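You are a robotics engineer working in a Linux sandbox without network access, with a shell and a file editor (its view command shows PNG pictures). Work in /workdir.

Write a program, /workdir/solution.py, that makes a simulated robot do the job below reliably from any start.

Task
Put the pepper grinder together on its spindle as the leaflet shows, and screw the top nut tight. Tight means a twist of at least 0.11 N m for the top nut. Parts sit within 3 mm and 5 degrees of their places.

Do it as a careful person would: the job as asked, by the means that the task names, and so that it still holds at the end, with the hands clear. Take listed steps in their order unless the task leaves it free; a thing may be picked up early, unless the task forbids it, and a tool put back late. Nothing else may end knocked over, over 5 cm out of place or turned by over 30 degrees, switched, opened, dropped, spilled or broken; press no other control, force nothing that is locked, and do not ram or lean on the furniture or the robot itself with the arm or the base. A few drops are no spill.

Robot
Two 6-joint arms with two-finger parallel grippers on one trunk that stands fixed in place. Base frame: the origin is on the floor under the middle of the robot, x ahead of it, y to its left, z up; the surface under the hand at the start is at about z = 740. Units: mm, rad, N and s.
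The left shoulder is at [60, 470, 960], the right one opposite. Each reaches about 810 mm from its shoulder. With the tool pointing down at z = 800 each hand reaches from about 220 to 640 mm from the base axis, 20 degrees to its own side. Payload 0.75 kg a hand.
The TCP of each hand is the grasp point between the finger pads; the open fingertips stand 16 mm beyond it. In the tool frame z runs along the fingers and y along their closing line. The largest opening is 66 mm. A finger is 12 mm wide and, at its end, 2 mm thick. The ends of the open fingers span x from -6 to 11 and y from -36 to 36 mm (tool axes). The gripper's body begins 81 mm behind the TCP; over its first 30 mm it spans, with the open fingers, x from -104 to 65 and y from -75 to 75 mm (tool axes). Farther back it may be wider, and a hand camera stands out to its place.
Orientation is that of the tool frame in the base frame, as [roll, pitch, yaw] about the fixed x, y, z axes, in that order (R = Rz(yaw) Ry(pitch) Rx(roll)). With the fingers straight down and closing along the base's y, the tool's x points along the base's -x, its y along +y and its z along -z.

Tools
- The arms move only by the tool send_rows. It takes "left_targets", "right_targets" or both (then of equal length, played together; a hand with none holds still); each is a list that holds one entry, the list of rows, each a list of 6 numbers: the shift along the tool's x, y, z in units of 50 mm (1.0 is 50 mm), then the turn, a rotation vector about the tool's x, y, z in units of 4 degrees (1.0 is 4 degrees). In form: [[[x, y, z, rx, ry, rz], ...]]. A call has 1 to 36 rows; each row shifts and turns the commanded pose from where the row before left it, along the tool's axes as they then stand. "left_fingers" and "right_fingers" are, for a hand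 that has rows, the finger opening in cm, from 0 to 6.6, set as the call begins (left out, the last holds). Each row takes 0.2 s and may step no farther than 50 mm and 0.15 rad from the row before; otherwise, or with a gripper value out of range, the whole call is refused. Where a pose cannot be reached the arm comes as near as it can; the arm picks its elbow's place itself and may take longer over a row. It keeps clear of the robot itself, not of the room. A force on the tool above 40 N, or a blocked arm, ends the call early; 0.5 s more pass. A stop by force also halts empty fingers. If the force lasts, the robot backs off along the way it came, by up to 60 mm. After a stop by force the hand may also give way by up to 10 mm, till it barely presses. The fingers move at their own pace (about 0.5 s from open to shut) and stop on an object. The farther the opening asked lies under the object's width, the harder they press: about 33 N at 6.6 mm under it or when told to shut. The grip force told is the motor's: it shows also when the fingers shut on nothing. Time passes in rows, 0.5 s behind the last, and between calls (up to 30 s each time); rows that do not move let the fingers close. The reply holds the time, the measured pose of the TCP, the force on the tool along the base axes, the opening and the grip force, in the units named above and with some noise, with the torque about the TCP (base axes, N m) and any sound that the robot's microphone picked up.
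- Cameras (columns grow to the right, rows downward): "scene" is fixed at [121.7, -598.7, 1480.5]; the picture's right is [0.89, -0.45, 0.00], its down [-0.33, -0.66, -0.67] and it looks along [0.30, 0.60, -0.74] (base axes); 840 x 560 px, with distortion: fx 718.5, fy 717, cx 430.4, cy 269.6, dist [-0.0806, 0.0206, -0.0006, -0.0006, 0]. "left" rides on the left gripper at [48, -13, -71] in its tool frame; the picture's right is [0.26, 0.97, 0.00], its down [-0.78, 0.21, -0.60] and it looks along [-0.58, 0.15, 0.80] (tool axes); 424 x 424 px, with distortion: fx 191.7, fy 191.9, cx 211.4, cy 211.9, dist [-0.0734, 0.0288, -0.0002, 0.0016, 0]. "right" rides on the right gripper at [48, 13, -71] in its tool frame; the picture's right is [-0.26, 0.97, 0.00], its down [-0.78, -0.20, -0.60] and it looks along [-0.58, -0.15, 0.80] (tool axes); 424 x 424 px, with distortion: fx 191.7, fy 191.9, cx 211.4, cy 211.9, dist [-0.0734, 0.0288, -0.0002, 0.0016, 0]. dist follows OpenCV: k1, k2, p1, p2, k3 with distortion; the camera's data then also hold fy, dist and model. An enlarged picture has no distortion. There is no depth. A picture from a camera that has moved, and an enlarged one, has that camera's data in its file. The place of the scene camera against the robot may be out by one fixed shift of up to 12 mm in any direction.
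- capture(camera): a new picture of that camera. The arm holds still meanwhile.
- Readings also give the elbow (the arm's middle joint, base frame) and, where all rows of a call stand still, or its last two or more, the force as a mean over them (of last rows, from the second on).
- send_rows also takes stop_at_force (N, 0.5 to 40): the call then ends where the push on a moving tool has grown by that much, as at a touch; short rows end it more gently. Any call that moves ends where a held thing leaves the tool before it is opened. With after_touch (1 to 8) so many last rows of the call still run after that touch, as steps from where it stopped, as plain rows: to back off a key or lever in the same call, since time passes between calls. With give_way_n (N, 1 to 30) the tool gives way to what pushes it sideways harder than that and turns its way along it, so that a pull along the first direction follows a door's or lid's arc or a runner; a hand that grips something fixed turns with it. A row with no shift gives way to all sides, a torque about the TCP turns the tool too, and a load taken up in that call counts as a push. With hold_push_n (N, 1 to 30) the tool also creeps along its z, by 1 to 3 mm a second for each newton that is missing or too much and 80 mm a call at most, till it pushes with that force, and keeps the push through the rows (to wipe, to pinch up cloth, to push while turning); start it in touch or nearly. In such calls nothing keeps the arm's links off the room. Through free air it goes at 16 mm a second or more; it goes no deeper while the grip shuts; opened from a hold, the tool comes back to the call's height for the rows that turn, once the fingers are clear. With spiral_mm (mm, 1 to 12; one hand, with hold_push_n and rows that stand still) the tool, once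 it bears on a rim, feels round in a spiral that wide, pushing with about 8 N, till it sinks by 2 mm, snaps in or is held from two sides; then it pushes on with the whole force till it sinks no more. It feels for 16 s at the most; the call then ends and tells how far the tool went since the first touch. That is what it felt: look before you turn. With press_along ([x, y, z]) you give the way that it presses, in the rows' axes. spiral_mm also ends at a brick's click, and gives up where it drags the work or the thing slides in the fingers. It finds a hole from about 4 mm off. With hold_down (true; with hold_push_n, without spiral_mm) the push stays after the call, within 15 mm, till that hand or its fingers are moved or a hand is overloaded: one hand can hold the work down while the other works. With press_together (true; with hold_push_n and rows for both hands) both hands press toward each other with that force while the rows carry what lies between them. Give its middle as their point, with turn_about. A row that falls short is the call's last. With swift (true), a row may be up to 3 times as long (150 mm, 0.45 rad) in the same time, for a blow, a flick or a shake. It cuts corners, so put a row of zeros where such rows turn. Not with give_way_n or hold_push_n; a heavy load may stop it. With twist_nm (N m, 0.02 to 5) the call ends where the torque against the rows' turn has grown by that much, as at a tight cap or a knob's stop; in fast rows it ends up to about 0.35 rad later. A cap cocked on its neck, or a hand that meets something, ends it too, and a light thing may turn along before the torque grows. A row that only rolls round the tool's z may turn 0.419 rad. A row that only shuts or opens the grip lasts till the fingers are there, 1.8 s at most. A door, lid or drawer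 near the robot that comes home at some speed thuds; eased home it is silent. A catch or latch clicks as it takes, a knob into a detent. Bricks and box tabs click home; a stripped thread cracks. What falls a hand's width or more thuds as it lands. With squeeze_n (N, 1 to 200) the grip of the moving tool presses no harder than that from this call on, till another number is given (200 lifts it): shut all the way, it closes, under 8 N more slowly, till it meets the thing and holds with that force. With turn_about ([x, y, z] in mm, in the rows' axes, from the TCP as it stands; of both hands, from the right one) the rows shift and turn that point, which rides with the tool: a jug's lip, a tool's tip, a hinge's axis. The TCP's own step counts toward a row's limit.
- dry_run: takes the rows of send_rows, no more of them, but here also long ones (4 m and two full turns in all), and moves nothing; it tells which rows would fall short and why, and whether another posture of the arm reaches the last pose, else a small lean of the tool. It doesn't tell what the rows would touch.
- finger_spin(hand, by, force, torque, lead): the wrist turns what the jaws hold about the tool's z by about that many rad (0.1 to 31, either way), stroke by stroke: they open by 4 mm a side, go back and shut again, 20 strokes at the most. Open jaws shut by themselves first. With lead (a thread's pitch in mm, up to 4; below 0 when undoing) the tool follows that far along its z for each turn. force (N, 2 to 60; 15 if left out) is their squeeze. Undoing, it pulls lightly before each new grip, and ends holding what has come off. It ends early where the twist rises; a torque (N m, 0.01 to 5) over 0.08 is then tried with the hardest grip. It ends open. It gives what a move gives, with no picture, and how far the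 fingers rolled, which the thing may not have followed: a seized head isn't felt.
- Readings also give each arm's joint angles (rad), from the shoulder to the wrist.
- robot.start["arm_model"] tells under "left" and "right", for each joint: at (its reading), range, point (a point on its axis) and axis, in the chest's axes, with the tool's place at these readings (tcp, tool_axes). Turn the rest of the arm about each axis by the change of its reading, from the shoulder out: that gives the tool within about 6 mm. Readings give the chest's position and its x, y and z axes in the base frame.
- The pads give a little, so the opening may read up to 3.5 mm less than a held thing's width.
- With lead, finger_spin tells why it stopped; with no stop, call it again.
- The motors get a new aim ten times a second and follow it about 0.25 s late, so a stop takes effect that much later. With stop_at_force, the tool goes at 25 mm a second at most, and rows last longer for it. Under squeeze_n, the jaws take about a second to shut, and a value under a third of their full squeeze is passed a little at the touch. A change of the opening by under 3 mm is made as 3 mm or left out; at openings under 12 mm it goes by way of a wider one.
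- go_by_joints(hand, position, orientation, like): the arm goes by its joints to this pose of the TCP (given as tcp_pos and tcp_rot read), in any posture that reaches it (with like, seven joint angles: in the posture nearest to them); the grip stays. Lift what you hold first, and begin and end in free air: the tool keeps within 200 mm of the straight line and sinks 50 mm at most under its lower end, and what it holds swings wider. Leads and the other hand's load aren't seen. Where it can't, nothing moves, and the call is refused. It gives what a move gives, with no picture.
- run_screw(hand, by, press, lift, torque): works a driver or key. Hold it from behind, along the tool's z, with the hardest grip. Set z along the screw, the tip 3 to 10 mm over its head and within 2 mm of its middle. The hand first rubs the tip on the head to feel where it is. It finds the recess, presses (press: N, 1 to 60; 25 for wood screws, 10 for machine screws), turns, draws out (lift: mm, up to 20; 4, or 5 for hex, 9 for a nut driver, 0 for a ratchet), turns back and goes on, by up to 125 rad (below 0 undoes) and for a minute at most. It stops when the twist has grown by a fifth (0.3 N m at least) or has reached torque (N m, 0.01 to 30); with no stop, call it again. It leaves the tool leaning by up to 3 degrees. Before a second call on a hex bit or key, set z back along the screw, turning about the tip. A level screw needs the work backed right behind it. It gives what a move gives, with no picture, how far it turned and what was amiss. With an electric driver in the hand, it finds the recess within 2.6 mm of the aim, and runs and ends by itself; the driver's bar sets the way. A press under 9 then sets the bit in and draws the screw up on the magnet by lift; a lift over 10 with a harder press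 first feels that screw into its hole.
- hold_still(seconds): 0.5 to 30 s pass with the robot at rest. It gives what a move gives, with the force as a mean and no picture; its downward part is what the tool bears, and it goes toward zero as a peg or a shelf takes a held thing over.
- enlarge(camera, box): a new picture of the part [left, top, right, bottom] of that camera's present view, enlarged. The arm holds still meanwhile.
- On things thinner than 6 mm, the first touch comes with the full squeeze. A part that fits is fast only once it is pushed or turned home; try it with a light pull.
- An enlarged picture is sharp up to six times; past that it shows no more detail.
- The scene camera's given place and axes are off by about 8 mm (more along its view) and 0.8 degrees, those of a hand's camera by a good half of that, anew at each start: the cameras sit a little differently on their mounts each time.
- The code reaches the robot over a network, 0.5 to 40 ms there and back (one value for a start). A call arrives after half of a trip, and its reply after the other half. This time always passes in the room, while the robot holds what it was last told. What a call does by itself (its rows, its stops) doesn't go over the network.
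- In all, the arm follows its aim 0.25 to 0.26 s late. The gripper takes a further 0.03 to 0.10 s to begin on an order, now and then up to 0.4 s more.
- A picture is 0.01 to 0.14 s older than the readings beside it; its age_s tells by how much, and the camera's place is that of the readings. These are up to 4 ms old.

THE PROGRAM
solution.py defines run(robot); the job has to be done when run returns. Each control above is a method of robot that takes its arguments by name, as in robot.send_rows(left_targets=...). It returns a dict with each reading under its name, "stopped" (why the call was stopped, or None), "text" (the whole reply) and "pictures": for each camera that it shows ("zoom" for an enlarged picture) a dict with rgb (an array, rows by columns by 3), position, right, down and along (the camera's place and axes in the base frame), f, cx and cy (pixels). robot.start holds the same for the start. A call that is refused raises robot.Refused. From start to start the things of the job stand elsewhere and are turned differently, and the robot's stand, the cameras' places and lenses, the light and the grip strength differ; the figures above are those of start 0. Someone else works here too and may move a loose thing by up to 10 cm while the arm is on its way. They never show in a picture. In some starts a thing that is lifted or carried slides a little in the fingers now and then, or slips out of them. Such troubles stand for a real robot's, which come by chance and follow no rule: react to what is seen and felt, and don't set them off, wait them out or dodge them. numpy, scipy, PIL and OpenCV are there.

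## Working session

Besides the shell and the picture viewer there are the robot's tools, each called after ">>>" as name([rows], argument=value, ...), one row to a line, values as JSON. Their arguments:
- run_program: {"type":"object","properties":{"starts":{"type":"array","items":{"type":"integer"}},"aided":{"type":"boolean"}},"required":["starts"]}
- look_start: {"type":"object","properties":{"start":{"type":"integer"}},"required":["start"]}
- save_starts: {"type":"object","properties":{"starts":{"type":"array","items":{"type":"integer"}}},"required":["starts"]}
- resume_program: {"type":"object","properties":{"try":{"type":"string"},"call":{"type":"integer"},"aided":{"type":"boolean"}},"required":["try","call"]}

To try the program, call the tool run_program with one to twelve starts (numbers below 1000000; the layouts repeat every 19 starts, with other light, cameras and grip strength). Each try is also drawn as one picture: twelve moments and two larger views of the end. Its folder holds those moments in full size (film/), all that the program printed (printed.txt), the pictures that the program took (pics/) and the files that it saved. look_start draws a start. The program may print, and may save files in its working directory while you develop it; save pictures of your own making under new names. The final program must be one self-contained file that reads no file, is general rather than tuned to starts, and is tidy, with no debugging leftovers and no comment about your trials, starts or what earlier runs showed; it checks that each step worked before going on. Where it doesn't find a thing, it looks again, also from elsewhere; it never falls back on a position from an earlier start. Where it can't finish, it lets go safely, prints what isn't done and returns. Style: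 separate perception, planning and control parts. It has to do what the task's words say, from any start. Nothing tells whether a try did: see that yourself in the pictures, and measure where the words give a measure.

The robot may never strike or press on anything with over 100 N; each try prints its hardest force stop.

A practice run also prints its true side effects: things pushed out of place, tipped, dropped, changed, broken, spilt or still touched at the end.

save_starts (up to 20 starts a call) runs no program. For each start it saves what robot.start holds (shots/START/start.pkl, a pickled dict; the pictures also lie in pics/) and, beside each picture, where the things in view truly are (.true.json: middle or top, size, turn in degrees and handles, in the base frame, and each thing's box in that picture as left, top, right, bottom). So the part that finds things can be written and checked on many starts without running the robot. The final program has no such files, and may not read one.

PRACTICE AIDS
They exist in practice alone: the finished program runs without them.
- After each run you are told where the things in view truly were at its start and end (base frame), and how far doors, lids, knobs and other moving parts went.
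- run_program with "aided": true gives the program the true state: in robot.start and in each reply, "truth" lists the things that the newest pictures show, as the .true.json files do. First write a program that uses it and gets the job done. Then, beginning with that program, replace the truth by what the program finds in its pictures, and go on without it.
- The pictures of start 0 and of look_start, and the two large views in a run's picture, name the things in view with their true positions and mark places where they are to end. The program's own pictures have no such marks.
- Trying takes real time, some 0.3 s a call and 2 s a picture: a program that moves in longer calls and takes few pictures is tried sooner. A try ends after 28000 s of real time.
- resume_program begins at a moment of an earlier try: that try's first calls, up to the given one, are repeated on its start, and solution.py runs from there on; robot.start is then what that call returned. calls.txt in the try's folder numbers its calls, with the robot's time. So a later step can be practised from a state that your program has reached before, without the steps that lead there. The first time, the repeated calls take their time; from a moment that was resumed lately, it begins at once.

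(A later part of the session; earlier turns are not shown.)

```bash
cd /workdir; d=$(ls -dt runs/* | head -1); echo $d; grep -v '^left_\|^chest\|elbow\|joint' $d/printed.txt | cut -c1-200
```

```text
runs/006_start3
   settle 0 [-1.31  0.88  1.08] [0.07 0.08 0.37] e [ 4.69  6.36 -8.67 -1.17  6.48 -7.3 ]
   settle 1 [-0.14 -0.71 -0.36] [-0.06 -0.13 -0.27] e [ 2.54  3.98 -2.59  6.12  1.5  -0.46]
   settle 2 [-0.35  0.03 -0.45] [ 0.37 -0.26  0.13] e [ 2.36 -1.27  7.06 -1.22 -6.1   1.64]
   settle 0 [ 0.13 -0.19  1.4 ] [ 0.11 -0.29  0.07] e [ 2.69  2.41 11.44  2.77 -7.75 -1.81]
   settle 1 [-0.68  0.4   1.72] [ 0.31 -0.02 -0.03] e [  2.41 -18.78  10.98   2.67  -5.98  -1.81]
   settle 2 [1.94 0.27 1.76] [ 0.39 -0.66 -0.  ] e [  1.3  -21.03  10.9    2.09  -7.17  -1.81]
   settle 3 [1.9  0.51 1.68] [ 0.46 -0.65 -0.01] e [  1.32 -23.05  11.06  -3.72 -10.63   3.8 ]
   settle 4 [-0.16  0.36  1.99] [ 0.4  -0.02  0.11] e [  1.22 -24.66   9.42   0.58  -3.31  -0.2 ]
   settle 5 [0.42 0.55 1.84] [ 0.46 -0.17 -0.11] e [  1.11 -26.8    9.51   4.36  -6.33   0.03]
   settle 6 [0.44 0.21 0.93] [ 0.36 -0.07 -0.13] e [  0.68 -26.97   8.94   4.18  -5.43   5.14]
time_s: 14.3
right_tcp_pos: [451.7, -109.7, 866.6]
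right_tcp_rot: [-3.072, 0.0, -2.561]
right_contact_force: [14.2, 13.4, -0.1]
right_mean force: [14.9, 14.28, -0.57]
right_torque: [-0.2, 0.23, 0.01]
right_opening: 5.0
right_finger_force: 32.7
   truth pepper grinder foot ([451.0, -108.0, 824.0], 0, 143.0)
time_s: 15.7
right_tcp_pos: [452.7, -108.6, 912.4]
right_tcp_rot: [-3.07, -0.006, -2.569]
right_contact_force: [3.3, 3.2, -9.4]
right_torque: [0.1, -0.31, 0.01]
right_opening: 5.0
right_finger_force: 33.0
   truth pepper grinder foot ([452.0, -107.0, 870.0], 0, 143.0)
   truth pepper grinder foot ([441.0, -199.0, 874.0], 1, 142.0)
[ 440.37 -198.88  869.07]
   truth pepper grinder foot ([442.0, -200.0, 823.0], 0, 142.0)
   settle 0 [-0.47 -1.82 -0.5 ] [-0.32  0.11  0.08] e [-3.99  8.11  8.21 -1.31 -2.57  0.31]
   settle 1 [-0.72 -1.33 -0.35] [-0.31  0.09  0.04] e [-2.46  7.72  8.13 -8.8   3.49 11.26]
   settle 2 [-0.3  -1.04 -0.13] [-0.27  0.05  0.04] e [-2.49  7.95  6.71 -8.35  6.33 10.21]
   settle 3 [-0.05  0.54  0.6 ] [0.06 0.06 0.12] e [-2.01  7.27  4.27 -4.18  6.63  5.95]
   settle 4 [ 0.36 -1.12 -3.77] [-0.53  0.15 -0.07] e [ -2.2  -15.07   4.2   -3.85   0.83   6.  ]
   settle 5 [-0.14  0.2   0.4 ] [-0.13  0.04  0.02] e [-0.88  6.81  4.32 -6.49 -4.15  9.24]
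   settle 0 [-1.26 -0.95 -0.94] [0.11 0.43 0.14] e [-1.14  8.95  8.3   4.89 -3.48 -6.73]
   settle 1 [ 1.72 -0.13  0.05] [ 0.28 -0.41 -0.  ] e [-0.71  7.49  7.55 -5.98 -0.42 12.13]
   settle 2 [-0.68 -0.21  0.46] [0.28 0.25 0.23] e [-0.68  5.98  8.16 -3.01 -1.13  1.91]
   settle 3 [-0.    0.36  0.51] [0.39 0.1  0.29] e [-0.5   6.3   7.17  3.9   2.62 -1.9 ]
19.8 33.0
   truth cone burr ([337.0, -278.0, 749.0], 0, -127.0)
   truth cone burr ([337.0, -278.0, 954.0], 1, -127.0)
[ 336.   -276.32  961.95]
   settle 0 [0.09 0.54 0.66] [-0.15  0.    0.2 ] e [  4.19   9.32 -10.29  -6.25   7.27   4.12]
   settle 1 [ 1.49 -0.36  1.77] [ 0.11 -0.49 -0.06] e [ 1.45  3.96 -1.8   3.02 -1.76  0.66]
   settle 2 [ 0.1   0.31 -0.32] [ 0.18  0.13 -0.04] e [  1.27 -22.48  -2.11  -2.54  -3.35   5.57]
   truth cone burr ([442.0, -202.0, 942.0], 0, -126.0)
in hand [ 0.1  -1.69 -8.32]
   settle 0 [-0.06 -1.34 -0.06] [-0.01  0.01  0.29] e [ 0.27  4.92 10.24  2.82 -4.39 -1.73]
   settle 1 [0.38 0.26 1.57] [ 0.44 -0.15  0.11] e [ 0.43  3.03  7.65 -3.19  3.69 -0.32]
   settle 2 [0.83 0.63 1.22] [ 0.49 -0.21  0.11] e [  0.5  -24.9    6.64  -3.16  -6.54  -1.6 ]
   settle 3 [-0.63 -0.23 -1.46] [ 0.14  0.45 -0.06] e [  0.08 -21.22   6.98  -1.32  -2.9   -0.86]
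   settle 4 [ 1.07 -0.14  0.03] [ 0.25 -0.17  0.02] e [ 0.16  7.23  7.1  -0.63 -0.97 -0.86]
   settle 5 [0.93 0.23 1.66] [ 0.46 -0.27 -0.01] e [ 0.15  3.66  7.23 -4.53 -7.92 -0.86]
   settle 6 [0.22 0.74 1.73] [ 0.63 -0.04  0.02] e [ -0.1  -25.96   6.96  -0.47  -8.41  -2.86]
   settle 7 [0.3  0.29 0.75] [ 0.38 -0.05  0.11] e [  0.55 -26.35   7.24   0.03  -9.78  -2.06]
   truth cone burr ([442.0, -201.0, 918.0], 0, -127.0)
4 [ 0.75  1.26 -2.24] [-4.6, -1.7, 4.8]
   truth cone burr ([443.0, -199.0, 916.0], 0, -127.0)
    foot [442.0, -200.0, 823.0] 0
8 [ 2.84  2.1  -1.96] [3.8, 3.4, 13.7]
   truth cone burr ([445.0, -198.0, 916.0], 1, -127.0)
    foot [443.0, -200.0, 824.0] 1
12 [ 3.81  3.09 -1.89] [2.5, 2.4, 17.1]
   truth cone burr ([446.0, -197.0, 917.0], 2, -127.0)
    foot [443.0, -199.0, 824.0] 1
20 [ 5.01  4.22 -4.19] [-2.7, -1.1, 19.3]
   truth cone burr ([448.0, -196.0, 916.0], 8, -127.0)
    foot [443.0, -199.0, 824.0] 1
30 [  6.36   3.62 -10.67] [-0.2, 0.9, 22.3]
   truth cone burr ([451.0, -195.0, 914.0], 27, -125.0)
    foot [444.0, -199.0, 824.0] 1
45 [  1.56   0.08 -45.31] [0.7, 0.0, 3.8]
   truth cone burr ([452.0, -196.0, 882.0], 73, -89.0)
    foot [440.0, -201.0, 824.0] 1
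60 [  1.82   0.24 -59.57] [2.2, 1.2, 4.0]
   truth cone burr ([452.0, -196.0, 868.0], 73, -89.0)
    foot [440.0, -201.0, 824.0] 1
70 [  1.99   0.41 -69.18] [2.0, 1.9, 4.1]
   truth cone burr ([452.0, -195.0, 858.0], 73, -89.0)
    foot [440.0, -201.0, 824.0] 2
76 [  1.26   0.81 -75.58] [1.3, 0.7, 3.8]
   truth cone burr ([452.0, -195.0, 852.0], 73, -89.0)
    foot [440.0, -201.0, 824.0] 2
82 [  1.84   1.19 -81.96] [1.5, 1.2, 4.1]
   truth cone burr ([452.0, -195.0, 845.0], 73, -89.0)
    foot [440.0, -201.0, 824.0] 2
time_s: 62.8
right_tcp_pos: [445.1, -199.9, 842.6]
right_tcp_rot: [-3.083, -0.002, -2.543]
right_contact_force: [-0.2, -0.1, 3.7]
right_mean force: [-0.27, 0.28, 3.66]
right_torque: [-0.11, -0.01, 0.07]
right_opening: 45.0
right_finger_force: 0.1
   truth cone burr ([567.0, -159.0, 750.0], 90, 2.0)
   truth cone burr ([567.0, -159.0, 750.0], 90, 2.0)
```

```bash
cd /workdir; ls -la . dev runs; wc -l dev/*.py; cat dev/base.py dev/kin.py dev/arm.py
```

```text
.:
total 44
drwxr-xr-x  8 agent agent 4096 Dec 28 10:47 .
drwxr-xr-x 22 root  root  4096 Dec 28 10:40 ..
drwxr-xr-x  2 agent agent 4096 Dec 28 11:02 dev
drwxr-xr-x  2 agent agent 4096 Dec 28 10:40 pics
drwxr-xr-x 10 agent agent 4096 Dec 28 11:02 runs
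drwxr-xr-x 21 agent agent 4096 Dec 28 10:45 shots
-rw-r--r--  1 agent agent 9503 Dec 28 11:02 solution.py
drwxr-xr-x  3 agent agent 4096 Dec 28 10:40 start0
drwxr-xr-x  2 agent agent 4096 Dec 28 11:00 view

dev:
total 960
drwxr-xr-x 2 agent agent   4096 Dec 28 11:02 .
drwxr-xr-x 8 agent agent   4096 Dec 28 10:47 ..
-rw-r--r-- 1 agent agent   2955 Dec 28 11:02 arm.py
-rw-r--r-- 1 agent agent   2400 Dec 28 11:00 armfit.py
-rw-r--r-- 1 agent agent   2483 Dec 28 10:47 base.py
-rw-r--r-- 1 agent agent   1923 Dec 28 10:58 dims.py
-rw-r--r-- 1 agent agent   1021 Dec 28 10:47 e1.py
-rw-r--r-- 1 agent agent    998 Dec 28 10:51 e2.py
-rw-r--r-- 1 agent agent   2551 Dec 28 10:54 e3.py
-rw-r--r-- 1 agent agent   2267 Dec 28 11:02 e4.py
-rw-r--r-- 1 agent agent   1050 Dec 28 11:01 hyst.py
-rw-r--r-- 1 agent agent   1798 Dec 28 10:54 kin.py
-rw-r--r-- 1 agent agent   3108 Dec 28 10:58 pnp.py
-rw-r--r-- 1 agent agent 228812 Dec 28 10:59 pnp0.pkl
-rw-r--r-- 1 agent agent 224695 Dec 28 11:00 pnp15.pkl
-rw-r--r-- 1 agent agent 226123 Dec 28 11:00 pnp3.pkl
-rw-r--r-- 1 agent agent 226087 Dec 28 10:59 pnp6.pkl
-rw-r--r-- 1 agent agent    877 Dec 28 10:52 rect.py
-rw-r--r-- 1 agent agent    668 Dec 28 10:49 sheet.py
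-rw-r--r-- 1 agent agent   6707 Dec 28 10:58 vis.py

runs:
total 40
drwxr-xr-x 10 agent agent 4096 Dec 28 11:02 .
drwxr-xr-x  8 agent agent 4096 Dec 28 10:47 ..
drwxr-xr-x  4 agent agent 4096 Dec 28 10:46 002_start13
drwxr-xr-x  4 agent agent 4096 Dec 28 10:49 003_start0
drwxr-xr-x  4 agent agent 4096 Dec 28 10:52 004_start18
drwxr-xr-x  4 agent agent 4096 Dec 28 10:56 005_start0
drwxr-xr-x  4 agent agent 4096 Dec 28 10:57 005_start15
drwxr-xr-x  4 agent agent 4096 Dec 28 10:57 005_start3
drwxr-xr-x  4 agent agent 4096 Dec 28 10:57 005_start6
drwxr-xr-x  4 agent agent 4096 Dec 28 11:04 006_start3
   55 dev/arm.py
   42 dev/armfit.py
   50 dev/base.py
   38 dev/dims.py
   22 dev/e1.py
   24 dev/e2.py
   49 dev/e3.py
   29 dev/e4.py
   20 dev/hyst.py
   37 dev/kin.py
   47 dev/pnp.py
   20 dev/rect.py
   13 dev/sheet.py
  118 dev/vis.py
  564 total
import numpy as np, cv2, pickle, time
from scipy.spatial.transform import Rotation as Rot
np.set_printoptions(precision=2,suppress=True,linewidth=170)
DOWN=np.diag([-1.,1,-1])
def Rz(a): return Rot.from_euler('z',a,degrees=True).as_matrix()
def Ry(a): return Rot.from_euler('y',a,degrees=True).as_matrix()
def Rx(a): return Rot.from_euler('x',a,degrees=True).as_matrix()
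LOG=[]
def strip(r):
    o={k:v for k,v in r.items() if k!='pictures'}
    o['pictures']={c:{k:v for k,v in p.items() if k!='rgb'} for c,p in r.get('pictures',{}).items()}
    return o
class Arm:
    def __init__(s,robot,side):
        s.robot=robot; s.side=side; s.last=robot.start
        s.p,s.R=s.read()
    def read(s):
        return np.array(s.last[s.side+'_tcp_pos']),Rot.from_euler('xyz',s.last[s.side+'_tcp_rot']).as_matrix()
    def rows(s,p,R,step=30,ang=0.12,n=None):
        p=np.array(p,float)
        rv=Rot.from_matrix(s.R.T@R).as_rotvec()
        if n is None: n=int(max(1,np.ceil(np.linalg.norm(p-s.p)/step),np.ceil(np.linalg.norm(rv)/ang)))
        out=[];Rc=s.R
        for i in range(n):
            out.append([float(v) for v in np.r_[Rc.T@(p-s.p)/n/50,np.degrees(rv/n)/4]])
            Rc=Rc@Rot.from_rotvec(rv/n).as_matrix()
        return out
    def go(s,p=None,R=None,fingers=None,step=30,n=None,still=0,tag='',quiet=False,**kw):
        p=s.p if p is None else np.array(p,float); R=s.R if R is None else R
        rows=s.rows(p,R,step,n=n)+[[0.]*6]*still
        a={s.side+'_targets':[rows]}
        if fingers is not None: a[s.side+'_fingers']=fingers/10
        t=time.time()
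        s.last=s.robot.send_rows(**a,**kw)
        s.p,s.R=p,R
        LOG.append(dict(kind='go',side=s.side,p=p,R=R,tag=tag,r=strip(s.last)))
        if not quiet: s.show(tag)
        return s.last
    def show(s,tag=''):
        mp,mR=s.read(); L=s.last
        print(tag,s.side,'t',L['time_s'],'cmd',s.p,'err',mp-s.p,'rot',np.degrees(Rot.from_matrix(mR@s.R.T).as_rotvec()),'F',L[s.side+'_contact_force'],'op',L[s.side+'_opening'],L[s.side+'_finger_force'],L['stopped'] or '')
def shot(robot,cam,box=None,tag=''):
    r=robot.capture(camera=cam) if box is None else robot.enlarge(camera=cam,box=[int(b) for b in box])
    p=r['pictures'][cam if box is None else 'zoom']
    LOG.append(dict(kind='pic',cam=cam,box=box,tag=tag,r=strip(r),pic=p))
    return p
def save(robot):
    pickle.dump(dict(start=robot.start,log=LOG),open('log.pkl','wb'))
def truth(r):
    return {t['name']:t for t in r['truth']}
class Kin:
    def __init__(s,m,chest=np.array([0,0,960.])):
        k=[0,1,3,4,5,6]
        s.at=np.array(m['at'])[k]; s.range=np.array(m['range'])[k]
        s.point=np.array(m['point'])[k]+chest
        a=np.array(m['axis'])[k]; s.axis=a/np.linalg.norm(a,axis=1)[:,None]
        s.tcp=np.array(m['tcp'])+chest
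        u,_,v=np.linalg.svd(np.array(m['tool_axes']).T); s.R=u@v
    def fk(s,q):
        R=np.eye(3); t=np.zeros(3); P=[];A=[]
        for Rj,p,a in zip(Rot.from_rotvec(s.axis*(q-s.at)[:,None]).as_matrix(),s.point,s.axis):
            P.append(R@p+t); A.append(R@a)
            t=t+R@(p-Rj@p); R=R@Rj
        return R@s.tcp+t,R@s.R,np.array(P),np.array(A)
    def jac(s,q):
        p,R,P,A=s.fk(q)
        return np.vstack([np.cross(A,p-P).T,A.T])
    def ik(s,p,R,q):
        q=np.array(q,float); W=np.array([1,1,1,200,200,200.])
        for i in range(40):
            pp,RR,P,A=s.fk(q)
            e=np.r_[p-pp,Rot.from_matrix(R@RR.T).as_rotvec()]*W
            if np.abs(e).max()<0.01: return q
            J=np.vstack([np.cross(A,pp-P).T,A.T])*W[:,None]
            d=np.linalg.solve(J.T@J+np.eye(6)*25,J.T@e)
            q=np.clip(q+d/max(1,np.abs(d).max()/0.4),s.range[:,0],s.range[:,1])
        return None
def box(x,y,z,step=12):
    g=np.meshgrid(*[np.linspace(a,b,int(np.ceil((b-a)/step))+1) for a,b in (x,y,z)])
    return np.stack(g,-1).reshape(-1,3)
def hand_points(side,opening=66):
    sg=1 if side=='right' else -1
    P=[box((-36,16),(-75,75),(-108,-81)),box((16,66),(sg*13-10,sg*13+10),(-92,-68)),box((-106,-25),(-32,32),(-152,-106)),box((-35,35),(-35,35),(-230,-108),18)]
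    for z in np.arange(16,-82,-8):
        f=min((16-z)/70,1)
        for s in (-1,1): P.append(box((-6-f*30,8+f*16),sorted((s*opening/2,s*(opening/2+2+f*26))),(z,z)))
    return np.vstack(P)
def rotvec(R): return Rot.from_matrix(R).as_rotvec()
def turn(v): return Rot.from_rotvec(v).as_matrix()
class Arm2:
    def __init__(s,robot,side,off=np.zeros(6)):
        s.robot,s.side=robot,side; s.K=Kin(robot.start['arm_model'][side]); s.off=np.radians(off)
        s.lag=np.array([[-2.5,-16,-8,-3,-3,-3.],[2.5,8,6,3,4,4]])/1000
        s.take(robot.start); s.aim=s.q.copy()
    def take(s,r):
        s.last=r; q=np.array(r[s.side+'_joint angles'])[[0,1,3,4,5,6]]
        p,R,_,_=s.K.fk(q); J=s.K.jac(q)[:3]
        s.q=q+np.linalg.solve(J.T@J/0.1**2+np.eye(6)/0.0003**2,J.T@(np.array(r[s.side+'_tcp_pos'])-p)/0.1**2)
    def pose(s): return s.K.fk(s.q+s.off)[:2]
    def send(s,qs,fingers=None,still=0,tag='',**kw):
        p0,R0=s.K.fk(s.aim)[:2]; rows=[]
        for q in qs:
            p,R=s.K.fk(q)[:2]
            rows.append([float(v) for v in np.r_[R0.T@(p-p0)/50,np.degrees(rotvec(R0.T@R))/4]]); p0,R0=p,R
        rows+=[[0.]*6]*still
        a={s.side+'_targets':[rows]}
        if fingers is not None: a[s.side+'_fingers']=fingers/10
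        r=s.robot.send_rows(**a,**kw); s.take(r)
        if len(qs): s.aim=qs[-1]
        LOG.append(dict(kind='go',side=s.side,aim=s.aim,q=s.q,tag=tag,r=strip(r)))
        if r['stopped']: print('STOP',r['stopped'])
        return r
    def line(s,p,R=None,step=35,**kw):
        p0,R0=s.pose(); R=R0 if R is None else R; p=np.array(p,float); rv=rotvec(R0.T@R)
        n=int(max(1,np.ceil(np.linalg.norm(p-p0)/step),np.ceil(np.linalg.norm(rv)/0.11)))
        fs=np.linspace(0,1,n+1)[1:]
        if n>1 and step>8: fs=np.r_[fs[:-1],1-.4/n,1-.1/n,1]
        q=s.q+s.off; qs=[]; e=s.aim-s.q
        for f in fs:
            qn=s.K.ik(p0+(p-p0)*f,R0@turn(rv*f),q)
            if qn is None: raise RuntimeError('ik')
            d=qn-q; e=np.where(d>2e-4,s.lag[1],np.where(d<-2e-4,s.lag[0],e)); q=qn
            qs.append(q-s.off+e)
        return s.send(qs,**kw)
    def settle(s,p,R,tol=0.5,ztol=1.0,n=8,verbose=True):
        W=np.array([1,1,tol/ztol,60,60,30.])
        for i in range(n+1):
            pp,RR=s.pose(); err=np.r_[p-pp,rotvec(R@RR.T)]
            if verbose: print('   settle',i,err[:3],np.degrees(err[3:]),'e',(s.aim-s.q)*1000)
            if np.linalg.norm(err[:2])<tol and abs(err[2])<ztol and np.abs(err[3:5]).max()<0.012: return True
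            if i==n: return False
            J=s.K.jac(s.q+s.off)*W[:,None]; best=None
            for m in range(1,64):
                k=np.array([m>>j&1 for j in range(6)],bool)
                d=np.zeros(6); d[k]=np.linalg.lstsq(J[:,k],err*W,rcond=None)[0]
                c=((J@d-err*W)**2).sum()+((J[:,k]*0.0012)**2).sum()
                if best is None or c<best[0]: best=(c,d,k)
            _,d,k=best; q0=s.q.copy(); up=(d>0).astype(int); j=np.arange(6)
            aim=np.where(k,s.q+d+s.lag[up,j],s.aim)
            s.send([aim],tag='settle')
            miss=np.where(k,q0+d-s.q,0)
            s.lag[up,j]+=np.clip(miss*0.6,-.003,.003)
```

```bash
cd /workdir; cat dev/vis.py dev/e4.py dev/armfit.py
```

```text
import numpy as np, cv2
from scipy.spatial.transform import Rotation as Rot
def unit(v): 
    v=np.asarray(v,float); return v/np.linalg.norm(v,axis=-1,keepdims=True)
def ortho(M):
    u,_,v=np.linalg.svd(M); return u@v
class Pic:
    def __init__(s,p):
        s.rgb=p['rgb']; s.f=np.array([p['f'],p.get('fy',p['f'])]); s.c=np.array([p['cx'],p['cy']])
        s.dist=np.array(p.get('dist',np.zeros(5)),float)
        s.pos=np.array(p['position'],float); s.R=ortho(np.array([p['right'],p['down'],p['along']]).T)
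        s._img=None
    def project(s,X):
        z=np.maximum(X[...,2],1e-3); x=X[...,0]/z; y=X[...,1]/z
        k1,k2,p1,p2,_=s.dist; r2=np.minimum(x*x+y*y,4); g=1+k1*r2+k2*r2*r2
        return np.stack([x*g+2*p1*x*y+p2*(r2+2*x*x),y*g+p1*(r2+2*y*y)+2*p2*x*y],-1)*s.f+s.c
    def ray(s,uv):
        K=np.array([[s.f[0],0,s.c[0]],[0,s.f[1],s.c[1]],[0,0,1]])
        uv=np.asarray(uv,float)
        xy=cv2.undistortPoints(uv.reshape(-1,1,2),K,s.dist).reshape(uv.shape)
        return np.concatenate([xy,np.ones(uv.shape[:-1]+(1,))],-1)
    def img(s,blur=0.8):
        if s._img is None: s._img={}
        if blur not in s._img: s._img[blur]=np.log(cv2.GaussianBlur(s.rgb.astype(np.float32),(0,0),blur)+25)
        return s._img[blur]
def sample(img,uv):
    uv=np.asarray(uv,np.float32)
    return cv2.remap(img,uv[...,0],uv[...,1],cv2.INTER_CUBIC,borderMode=cv2.BORDER_REPLICATE)
class Solid:
    """profile: (r,z,crease weight) from the bottom up the outside, over the top and down the bore"""
    def __init__(s,prof):
        a=np.array(prof,float); s.r,s.z,s.w=a.T
        d=np.diff(a[:,:2],axis=0); s.n=unit(np.c_[d[:,1],-d[:,0]]); s.len=np.linalg.norm(d,axis=1)
        s.h=s.z.max(); s.R=s.r.max()
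        s.mask=np.zeros((int(s.h*10)+3,int(s.R*10)+3),np.uint8)
        cv2.fillPoly(s.mask,[np.round(a[:,:2]*10).astype(np.int32)],1)
        s.mask=cv2.erode(s.mask,np.ones((5,5),np.uint8))
        s.mask[0]=0
    def hides(s,P,eye):
        d=eye-P; L=np.linalg.norm(d,axis=1,keepdims=True)
        t=np.minimum(np.r_[0.6,np.linspace(0,1,60)[1:]**1.5*(s.h+2*s.R)][None],L)
        Q=P[:,None]+(d/L)[:,None]*t[...,None]
        i=np.clip(np.round(Q[...,2]*10),0,s.mask.shape[0]-1).astype(int); j=np.minimum(np.round(np.hypot(Q[...,0],Q[...,1])*10),s.mask.shape[1]-1).astype(int)
        return s.mask[i,j].any(1)
    def edges(s,rho,h,gap):
        """visible edge points, tangents and weights, the eye at (rho,0,h)"""
        P=[];T=[];W=[]
        for i in range(1,len(s.r)-1):
            r,z=s.r[i],s.z[i]
            if r<0.5: continue
            n=int(np.clip(2*np.pi*r/gap,12,120)); ph=(np.arange(n)+0.5)*2*np.pi/n
            f0,f1=[(nr*(rho*np.cos(ph)-r)+nz*(h-z))>0 for nr,nz in s.n[i-1:i+1]]
            w=np.where(f0&f1,s.w[i],np.where(f0^f1,1.0,0))
            k=w>0; ph=ph[k]
            P.append(np.c_[r*np.cos(ph),r*np.sin(ph),np.full(len(ph),z)]); T.append(np.c_[-np.sin(ph),np.cos(ph),0*ph]); W.append(w[k])
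        for i,(nr,nz) in enumerate(s.n):
            if nr<0.05: continue
            c=(s.r[i]-nz*(h-s.z[i])/nr)/max(rho,1e-6)
            if abs(c)>=1: continue
            fore=rho/np.hypot(rho,h-s.z[i])
            n=int(min(round(s.len[i]*fore/gap),40))
            if n<1: continue
            t=(np.arange(n)+0.5)/n; r=s.r[i]+t*(s.r[i+1]-s.r[i]); z=s.z[i]+t*(s.z[i+1]-s.z[i])
            for sn in (np.sqrt(1-c*c),-np.sqrt(1-c*c)):
                P.append(np.c_[r*c,r*sn,z]); T.append(np.tile([-nz*c,-nz*sn,nr],(n,1))); W.append(np.ones(n))
        P,T,W=np.vstack(P),np.vstack(T),np.concatenate(W)
        k=~s.hides(P,np.array([rho,0,h]))
        return P[k],T[k],W[k]
    def seen(s,o,a,gap):
        """edges in camera coordinates for origin o and axis a"""
        h=-o@a; e=-o-h*a; rho=np.linalg.norm(e); ex=e/max(rho,1e-9)
        B=np.array([ex,np.cross(a,ex),a])
        P,T,W=s.edges(rho,h,gap)
        return P@B+o,T@B,W
def ring(ro,ri,h,c): return [(ri,0,0),(ro-c,0,.3),(ro,c,.3),(ro,h-c,.7),(ro-c,h,1),(ri+c,h,.7),(ri,h-c,1),(ri,0,0)]
PROF={
'foot':[(0,0,0),(28,0,.3),(29,1,.3),(29,12,.7),(27,14,1),(19,14,.7),(19,17.5,.7),(17.5,19,1),(3,19,0),(3,154,0),(3,165,.3),(1.8,167,1),(0,167,0)],
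'cone':[(3.5,0,0),(11,0,1),(11.2,9,0),(7.5,18,.5),(3.5,18,1),(3.5,0,0)],
'ring':ring(18.3,12,16,.6),
'bush':ring(7.5,3.5,24,.6),
'barrel':[(20,0,0),(25.5,0,.3),(27,3,1),(27,10.5,1),(25.2,14.5,0),(26,19,0),(24,45,0),(23.7,60,0),(24.5,78,0),(26,90,0),(26,93,0),(24.3,95,.5),(20,95,1),(20,0,0)],
'guide':[(3.5,0,0),(17,0,0),(19.5,2.5,0),(19.5,7,0),(24.5,7,1),(24.5,15,.5),(3.5,15,1),(3.5,0,0)],
'head':[(3.5,0,0),(23,0,0),(25.8,4,0),(26.3,12,0),(25.3,20,0),(19.5,27.5,0),(9,32,0),(3.5,32,1),(3.5,0,0)],
'collar':ring(10,3.5,8,.6),
'nut':[(0,0,0),(9.5,0,.3),(10.3,.8,.3),(10.3,12,0),(8.5,17,0),(4.5,20,0),(0,20,0)]}
NAMES={'pepper grinder foot':'foot','cone burr':'cone','ring burr':'ring','spindle bush':'bush','pepper grinder barrel':'barrel','spindle guide':'guide','pepper grinder head':'head','brass collar':'collar','top nut':'nut'}
SOL={k:Solid(v) for k,v in PROF.items()}
def profiles(pic,P,T,reach,blur=0.8):
    uv=pic.project(P); t=unit(pic.project(P+T*0.05)-uv); n=np.c_[t[:,1],-t[:,0]]
    step=max(0.5,blur/2); d=np.arange(-np.ceil(reach/step)-1,np.ceil(reach/step)+2)*step
    img=pic.img(blur)
    S=sum(sample(img,uv[:,None]+d[None,:,None]*n[:,None]+k*blur*t[:,None]) for k in (-2,0,2))/3
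    g=np.linalg.norm(S[:,2:]-S[:,:-2],axis=2)/(2*step)*np.hypot(blur,1)
    return uv,n,d[1:-1],g
def peaks(d,g,floor=0.02):
    a,b,c=g[:,:-2],g[:,1:-1],g[:,2:]
    top=(b>a)&(b>=c)
    pos=d[1:-1]+(d[1]-d[0])*np.clip(0.5*(a-c)/np.minimum(a-2*b+c,-1e-9),-.5,.5)
    st=np.where(top,b*b/(b*b+(3*floor)**2),0)
    k=np.argsort(-st,axis=1)[:,:5]
    return np.take_along_axis(pos,k,1),np.take_along_axis(st,k,1)
def jac(pic,P,n,c):
    uv=pic.project(P); G=np.stack([((pic.project(P+e*0.01)-uv)*n).sum(1)/0.01 for e in np.eye(3)],1)
    return np.c_[G,np.cross(P-c,G)]
def anneal(J,pos,st,W,prior,x0,sigmas,xp=None):
    x=x0.copy(); xp=np.zeros(len(x)) if xp is None else xp
    for sg in sigmas:
        for _ in range(3):
            r=pos-(J@x)[:,None]; k=st*np.exp(-0.5*(r/sg)**2); tot=k.sum(1)
            w=W*tot/(tot+0.25)*st.max(1)**0.5/sg**2; m=(k*r).sum(1)/(tot+1e-9)
            H=(J*w[:,None]).T@J
            x+=np.linalg.solve(H+prior,J.T@(w*m)-prior@(x-xp))
    return x,H,(W*k.max(1)).sum()/W.sum()
def draw(pic,P,img=None,scale=2,col=(0,255,0)):
    if img is None: img=cv2.resize(pic.rgb,None,fx=scale,fy=scale,interpolation=cv2.INTER_CUBIC)
    for u,v in (pic.project(P)+0.5)*scale-0.5:
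        if 0<=u<img.shape[1] and 0<=v<img.shape[0]: cv2.circle(img,(int(round(u*16)),int(round(v*16))),10,col,-1,cv2.LINE_AA,4)
    return img
def run(robot):
    T=truth(robot.start)
    def tr(n,cam='scene'):
        shot(robot,cam); t=truth(LOG[-1]['r']).get(n); print('   truth',n,t and (t['centre'],t['tilt'],t['yaw'])); return t
    a=Arm2(robot,'right',[-1.05,-0.59,0.46,3.91,-0.59,1.26])
    b=Arm2(robot,'left',[-0.5,-0.7,0.7,2.26,-1.4,-0.6])
    b.line([250,420,1050],DOWN)
    R=Rz(30)@DOWN
    f=np.array(T['pepper grinder foot']['centre'][:2])
    a.line(np.r_[f,960],R); a.settle(np.r_[f,960],R); shot(robot,'right')
    a.line(np.r_[f,870],R,fingers=30); a.settle(np.r_[f,870],R); shot(robot,'right')
    r=a.send([],fingers=0,still=4); print(r['text']); tr('pepper grinder foot','right')
    a.line(np.r_[f,920],R); print(a.last['text']); tr('pepper grinder foot','right')
    g=np.array([440,-200.]); a.line(np.r_[g,920],R); tr('pepper grinder foot','right')
    a.line(np.r_[g,876],R); a.line(np.r_[g,868],R,step=4); print(a.pose()[0]); a.send([],fingers=30,still=3); a.line(np.r_[g,960],R)
    t=tr('pepper grinder foot','right'); g=np.array(t['centre'][:2])
    c=np.array(T['cone burr']['centre'][:2])
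    a.line(np.r_[c,960],R,fingers=45); a.line(np.r_[c,820],R); a.settle(np.r_[c,820],R); shot(robot,'right')
    a.line(np.r_[c,759],R,step=15); a.settle(np.r_[c,759],R); shot(robot,'right');shot(robot,'right',[160,130,260,230])
    r=a.send([],fingers=0,still=4); print(r['right_opening'],r['right_finger_force']); tr('cone burr','right'); shot(robot,'right',[160,130,260,230])
    a.line(np.r_[c,960],R); t=tr('cone burr','right'); print(a.pose()[0]);shot(robot,'right',[160,130,260,230])
    a.line(np.r_[g,950],R); a.settle(np.r_[g,950],R); t=tr('cone burr','right');shot(robot,'right',[160,130,260,230])
    d=np.array(t['centre'])-a.pose()[0]; print('in hand',d)
    p=np.r_[g,907+9+3]-d; a.line(p,R,step=8); a.settle(p,R); tr('cone burr','right');shot(robot,'right',[160,130,260,230])
    for dz in (4,8,12,20,30,45,60,70,76,82):
        a.line(p-[0,0,dz],R,step=4); print(dz,a.pose()[0]-p,a.last['right_contact_force']); tr('cone burr','right'); t=truth(LOG[-1]['r'])['pepper grinder foot']; print('    foot',t['centre'],t['tilt'])
    r=a.send([],fingers=45,still=4); print(r['text']); tr('cone burr','right')
    a.line(np.r_[g,960],R); tr('cone burr','right')
    save(robot)
import pickle,sys
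sys.path.insert(0,'dev')
from vis import *
exec(open('dev/kin.py').read())
from scipy.optimize import least_squares
np.set_printoptions(precision=2,suppress=True,linewidth=200)
def torques(K,q):
    p,R,P,A=K.fk(q)
    ms=[((P[1]+P[2])/2*1.0+ (P[2]-P[1])*0.18,0.8,1),((P[2]+P[3])/2,0.32,2),((P[3]+P[4])/2,0.41,3),((P[4]+P[5])/2,0.12,4),(p+R@[-15,0,-115],0.6,5)]
    t=np.zeros(6)
    for c,m,j in ms:
        for i in range(j+1): t[i]+=np.cross(c-P[i],[0,0,-9.81*m])@A[i]/1000
    return t
for s in sys.argv[1:]:
    am,res=pickle.load(open(f'dev/pnp{s}.pkl','rb'))
    for side in('left','right'):
        K=Kin(am[side]); L=[r for r in res if r['side']==side and r['sc']>0.6 and np.degrees(r['sd'][3:]).max()<0.2]
        chk=[]
        for r in L:
            p=np.array(r['r'][side+'_tcp_pos']); R=Rot.from_euler('xyz',r['r'][side+'_tcp_rot']).as_matrix()
            chk.append(K.fk(r['q'])[0]-p)
            r['mp']=R.T@(r['npos']-p); r['mR']=R.T@r['nR']
        mp=np.array([48,13*(1 if side=='right' else -1),-71.]); mp=np.median([r['mp'] for r in L],0); mR=ortho(np.mean([r['mR'] for r in L],0))
        for r in L:
            R=r['nR']@mR.T; r['qq']=K.ik(r['npos']-R@mp,R,r['q']); r['t']=torques(K,r['qq']); 
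            qc=K.ik(r['cmd'][0],r['cmd'][1],r['q']); r['e']=qc-r['qq']
        print('==',s,side,len(L),'fk check',np.abs(chk).max(0),'mount',mp)
        def f(x,mode):
            o=[]
            for r in L:
                q=r['qq']+np.radians(x[:6])
                if mode>=1: q=q+np.radians(x[12:18]*r['t'])
                if mode>=2: q=q+np.radians(x[18:24]*np.tanh(r['t']/0.03))
                if mode>=3: q=q+np.radians(x[24:30]*np.tanh(r['e']/0.001))
                p,R,_,_=K.fk(q); cp=p+R@(mp+x[6:9]); cR=R@Rot.from_rotvec(np.radians(x[9:12])).as_matrix()@mR
                o.append(np.r_[cp-r['pos'],np.degrees(Rot.from_matrix(cR@r['R'].T).as_rotvec())*4])
            return np.r_[np.ravel(o),x[6:9]/8,x[9:12]/1,x[12:]/3]
        for mode in (0,1,2,3):
            S=least_squares(f,np.zeros(30),args=(mode,),loss='soft_l1',f_scale=0.7,max_nfev=25)
            E=S.fun[:6*len(L)].reshape(-1,6)/[1,1,1,4,4,4]
            print(mode,'med|res|',np.median(np.abs(E),0)*1.48,'off',S.x[:6],'cam',S.x[6:12],'comp',S.x[12:18],'bl',S.x[18:24],'dir',S.x[24:])
        print('torque mean',np.mean([r['t'] for r in L],0),'sd',np.std([r['t'] for r in L],0))
```

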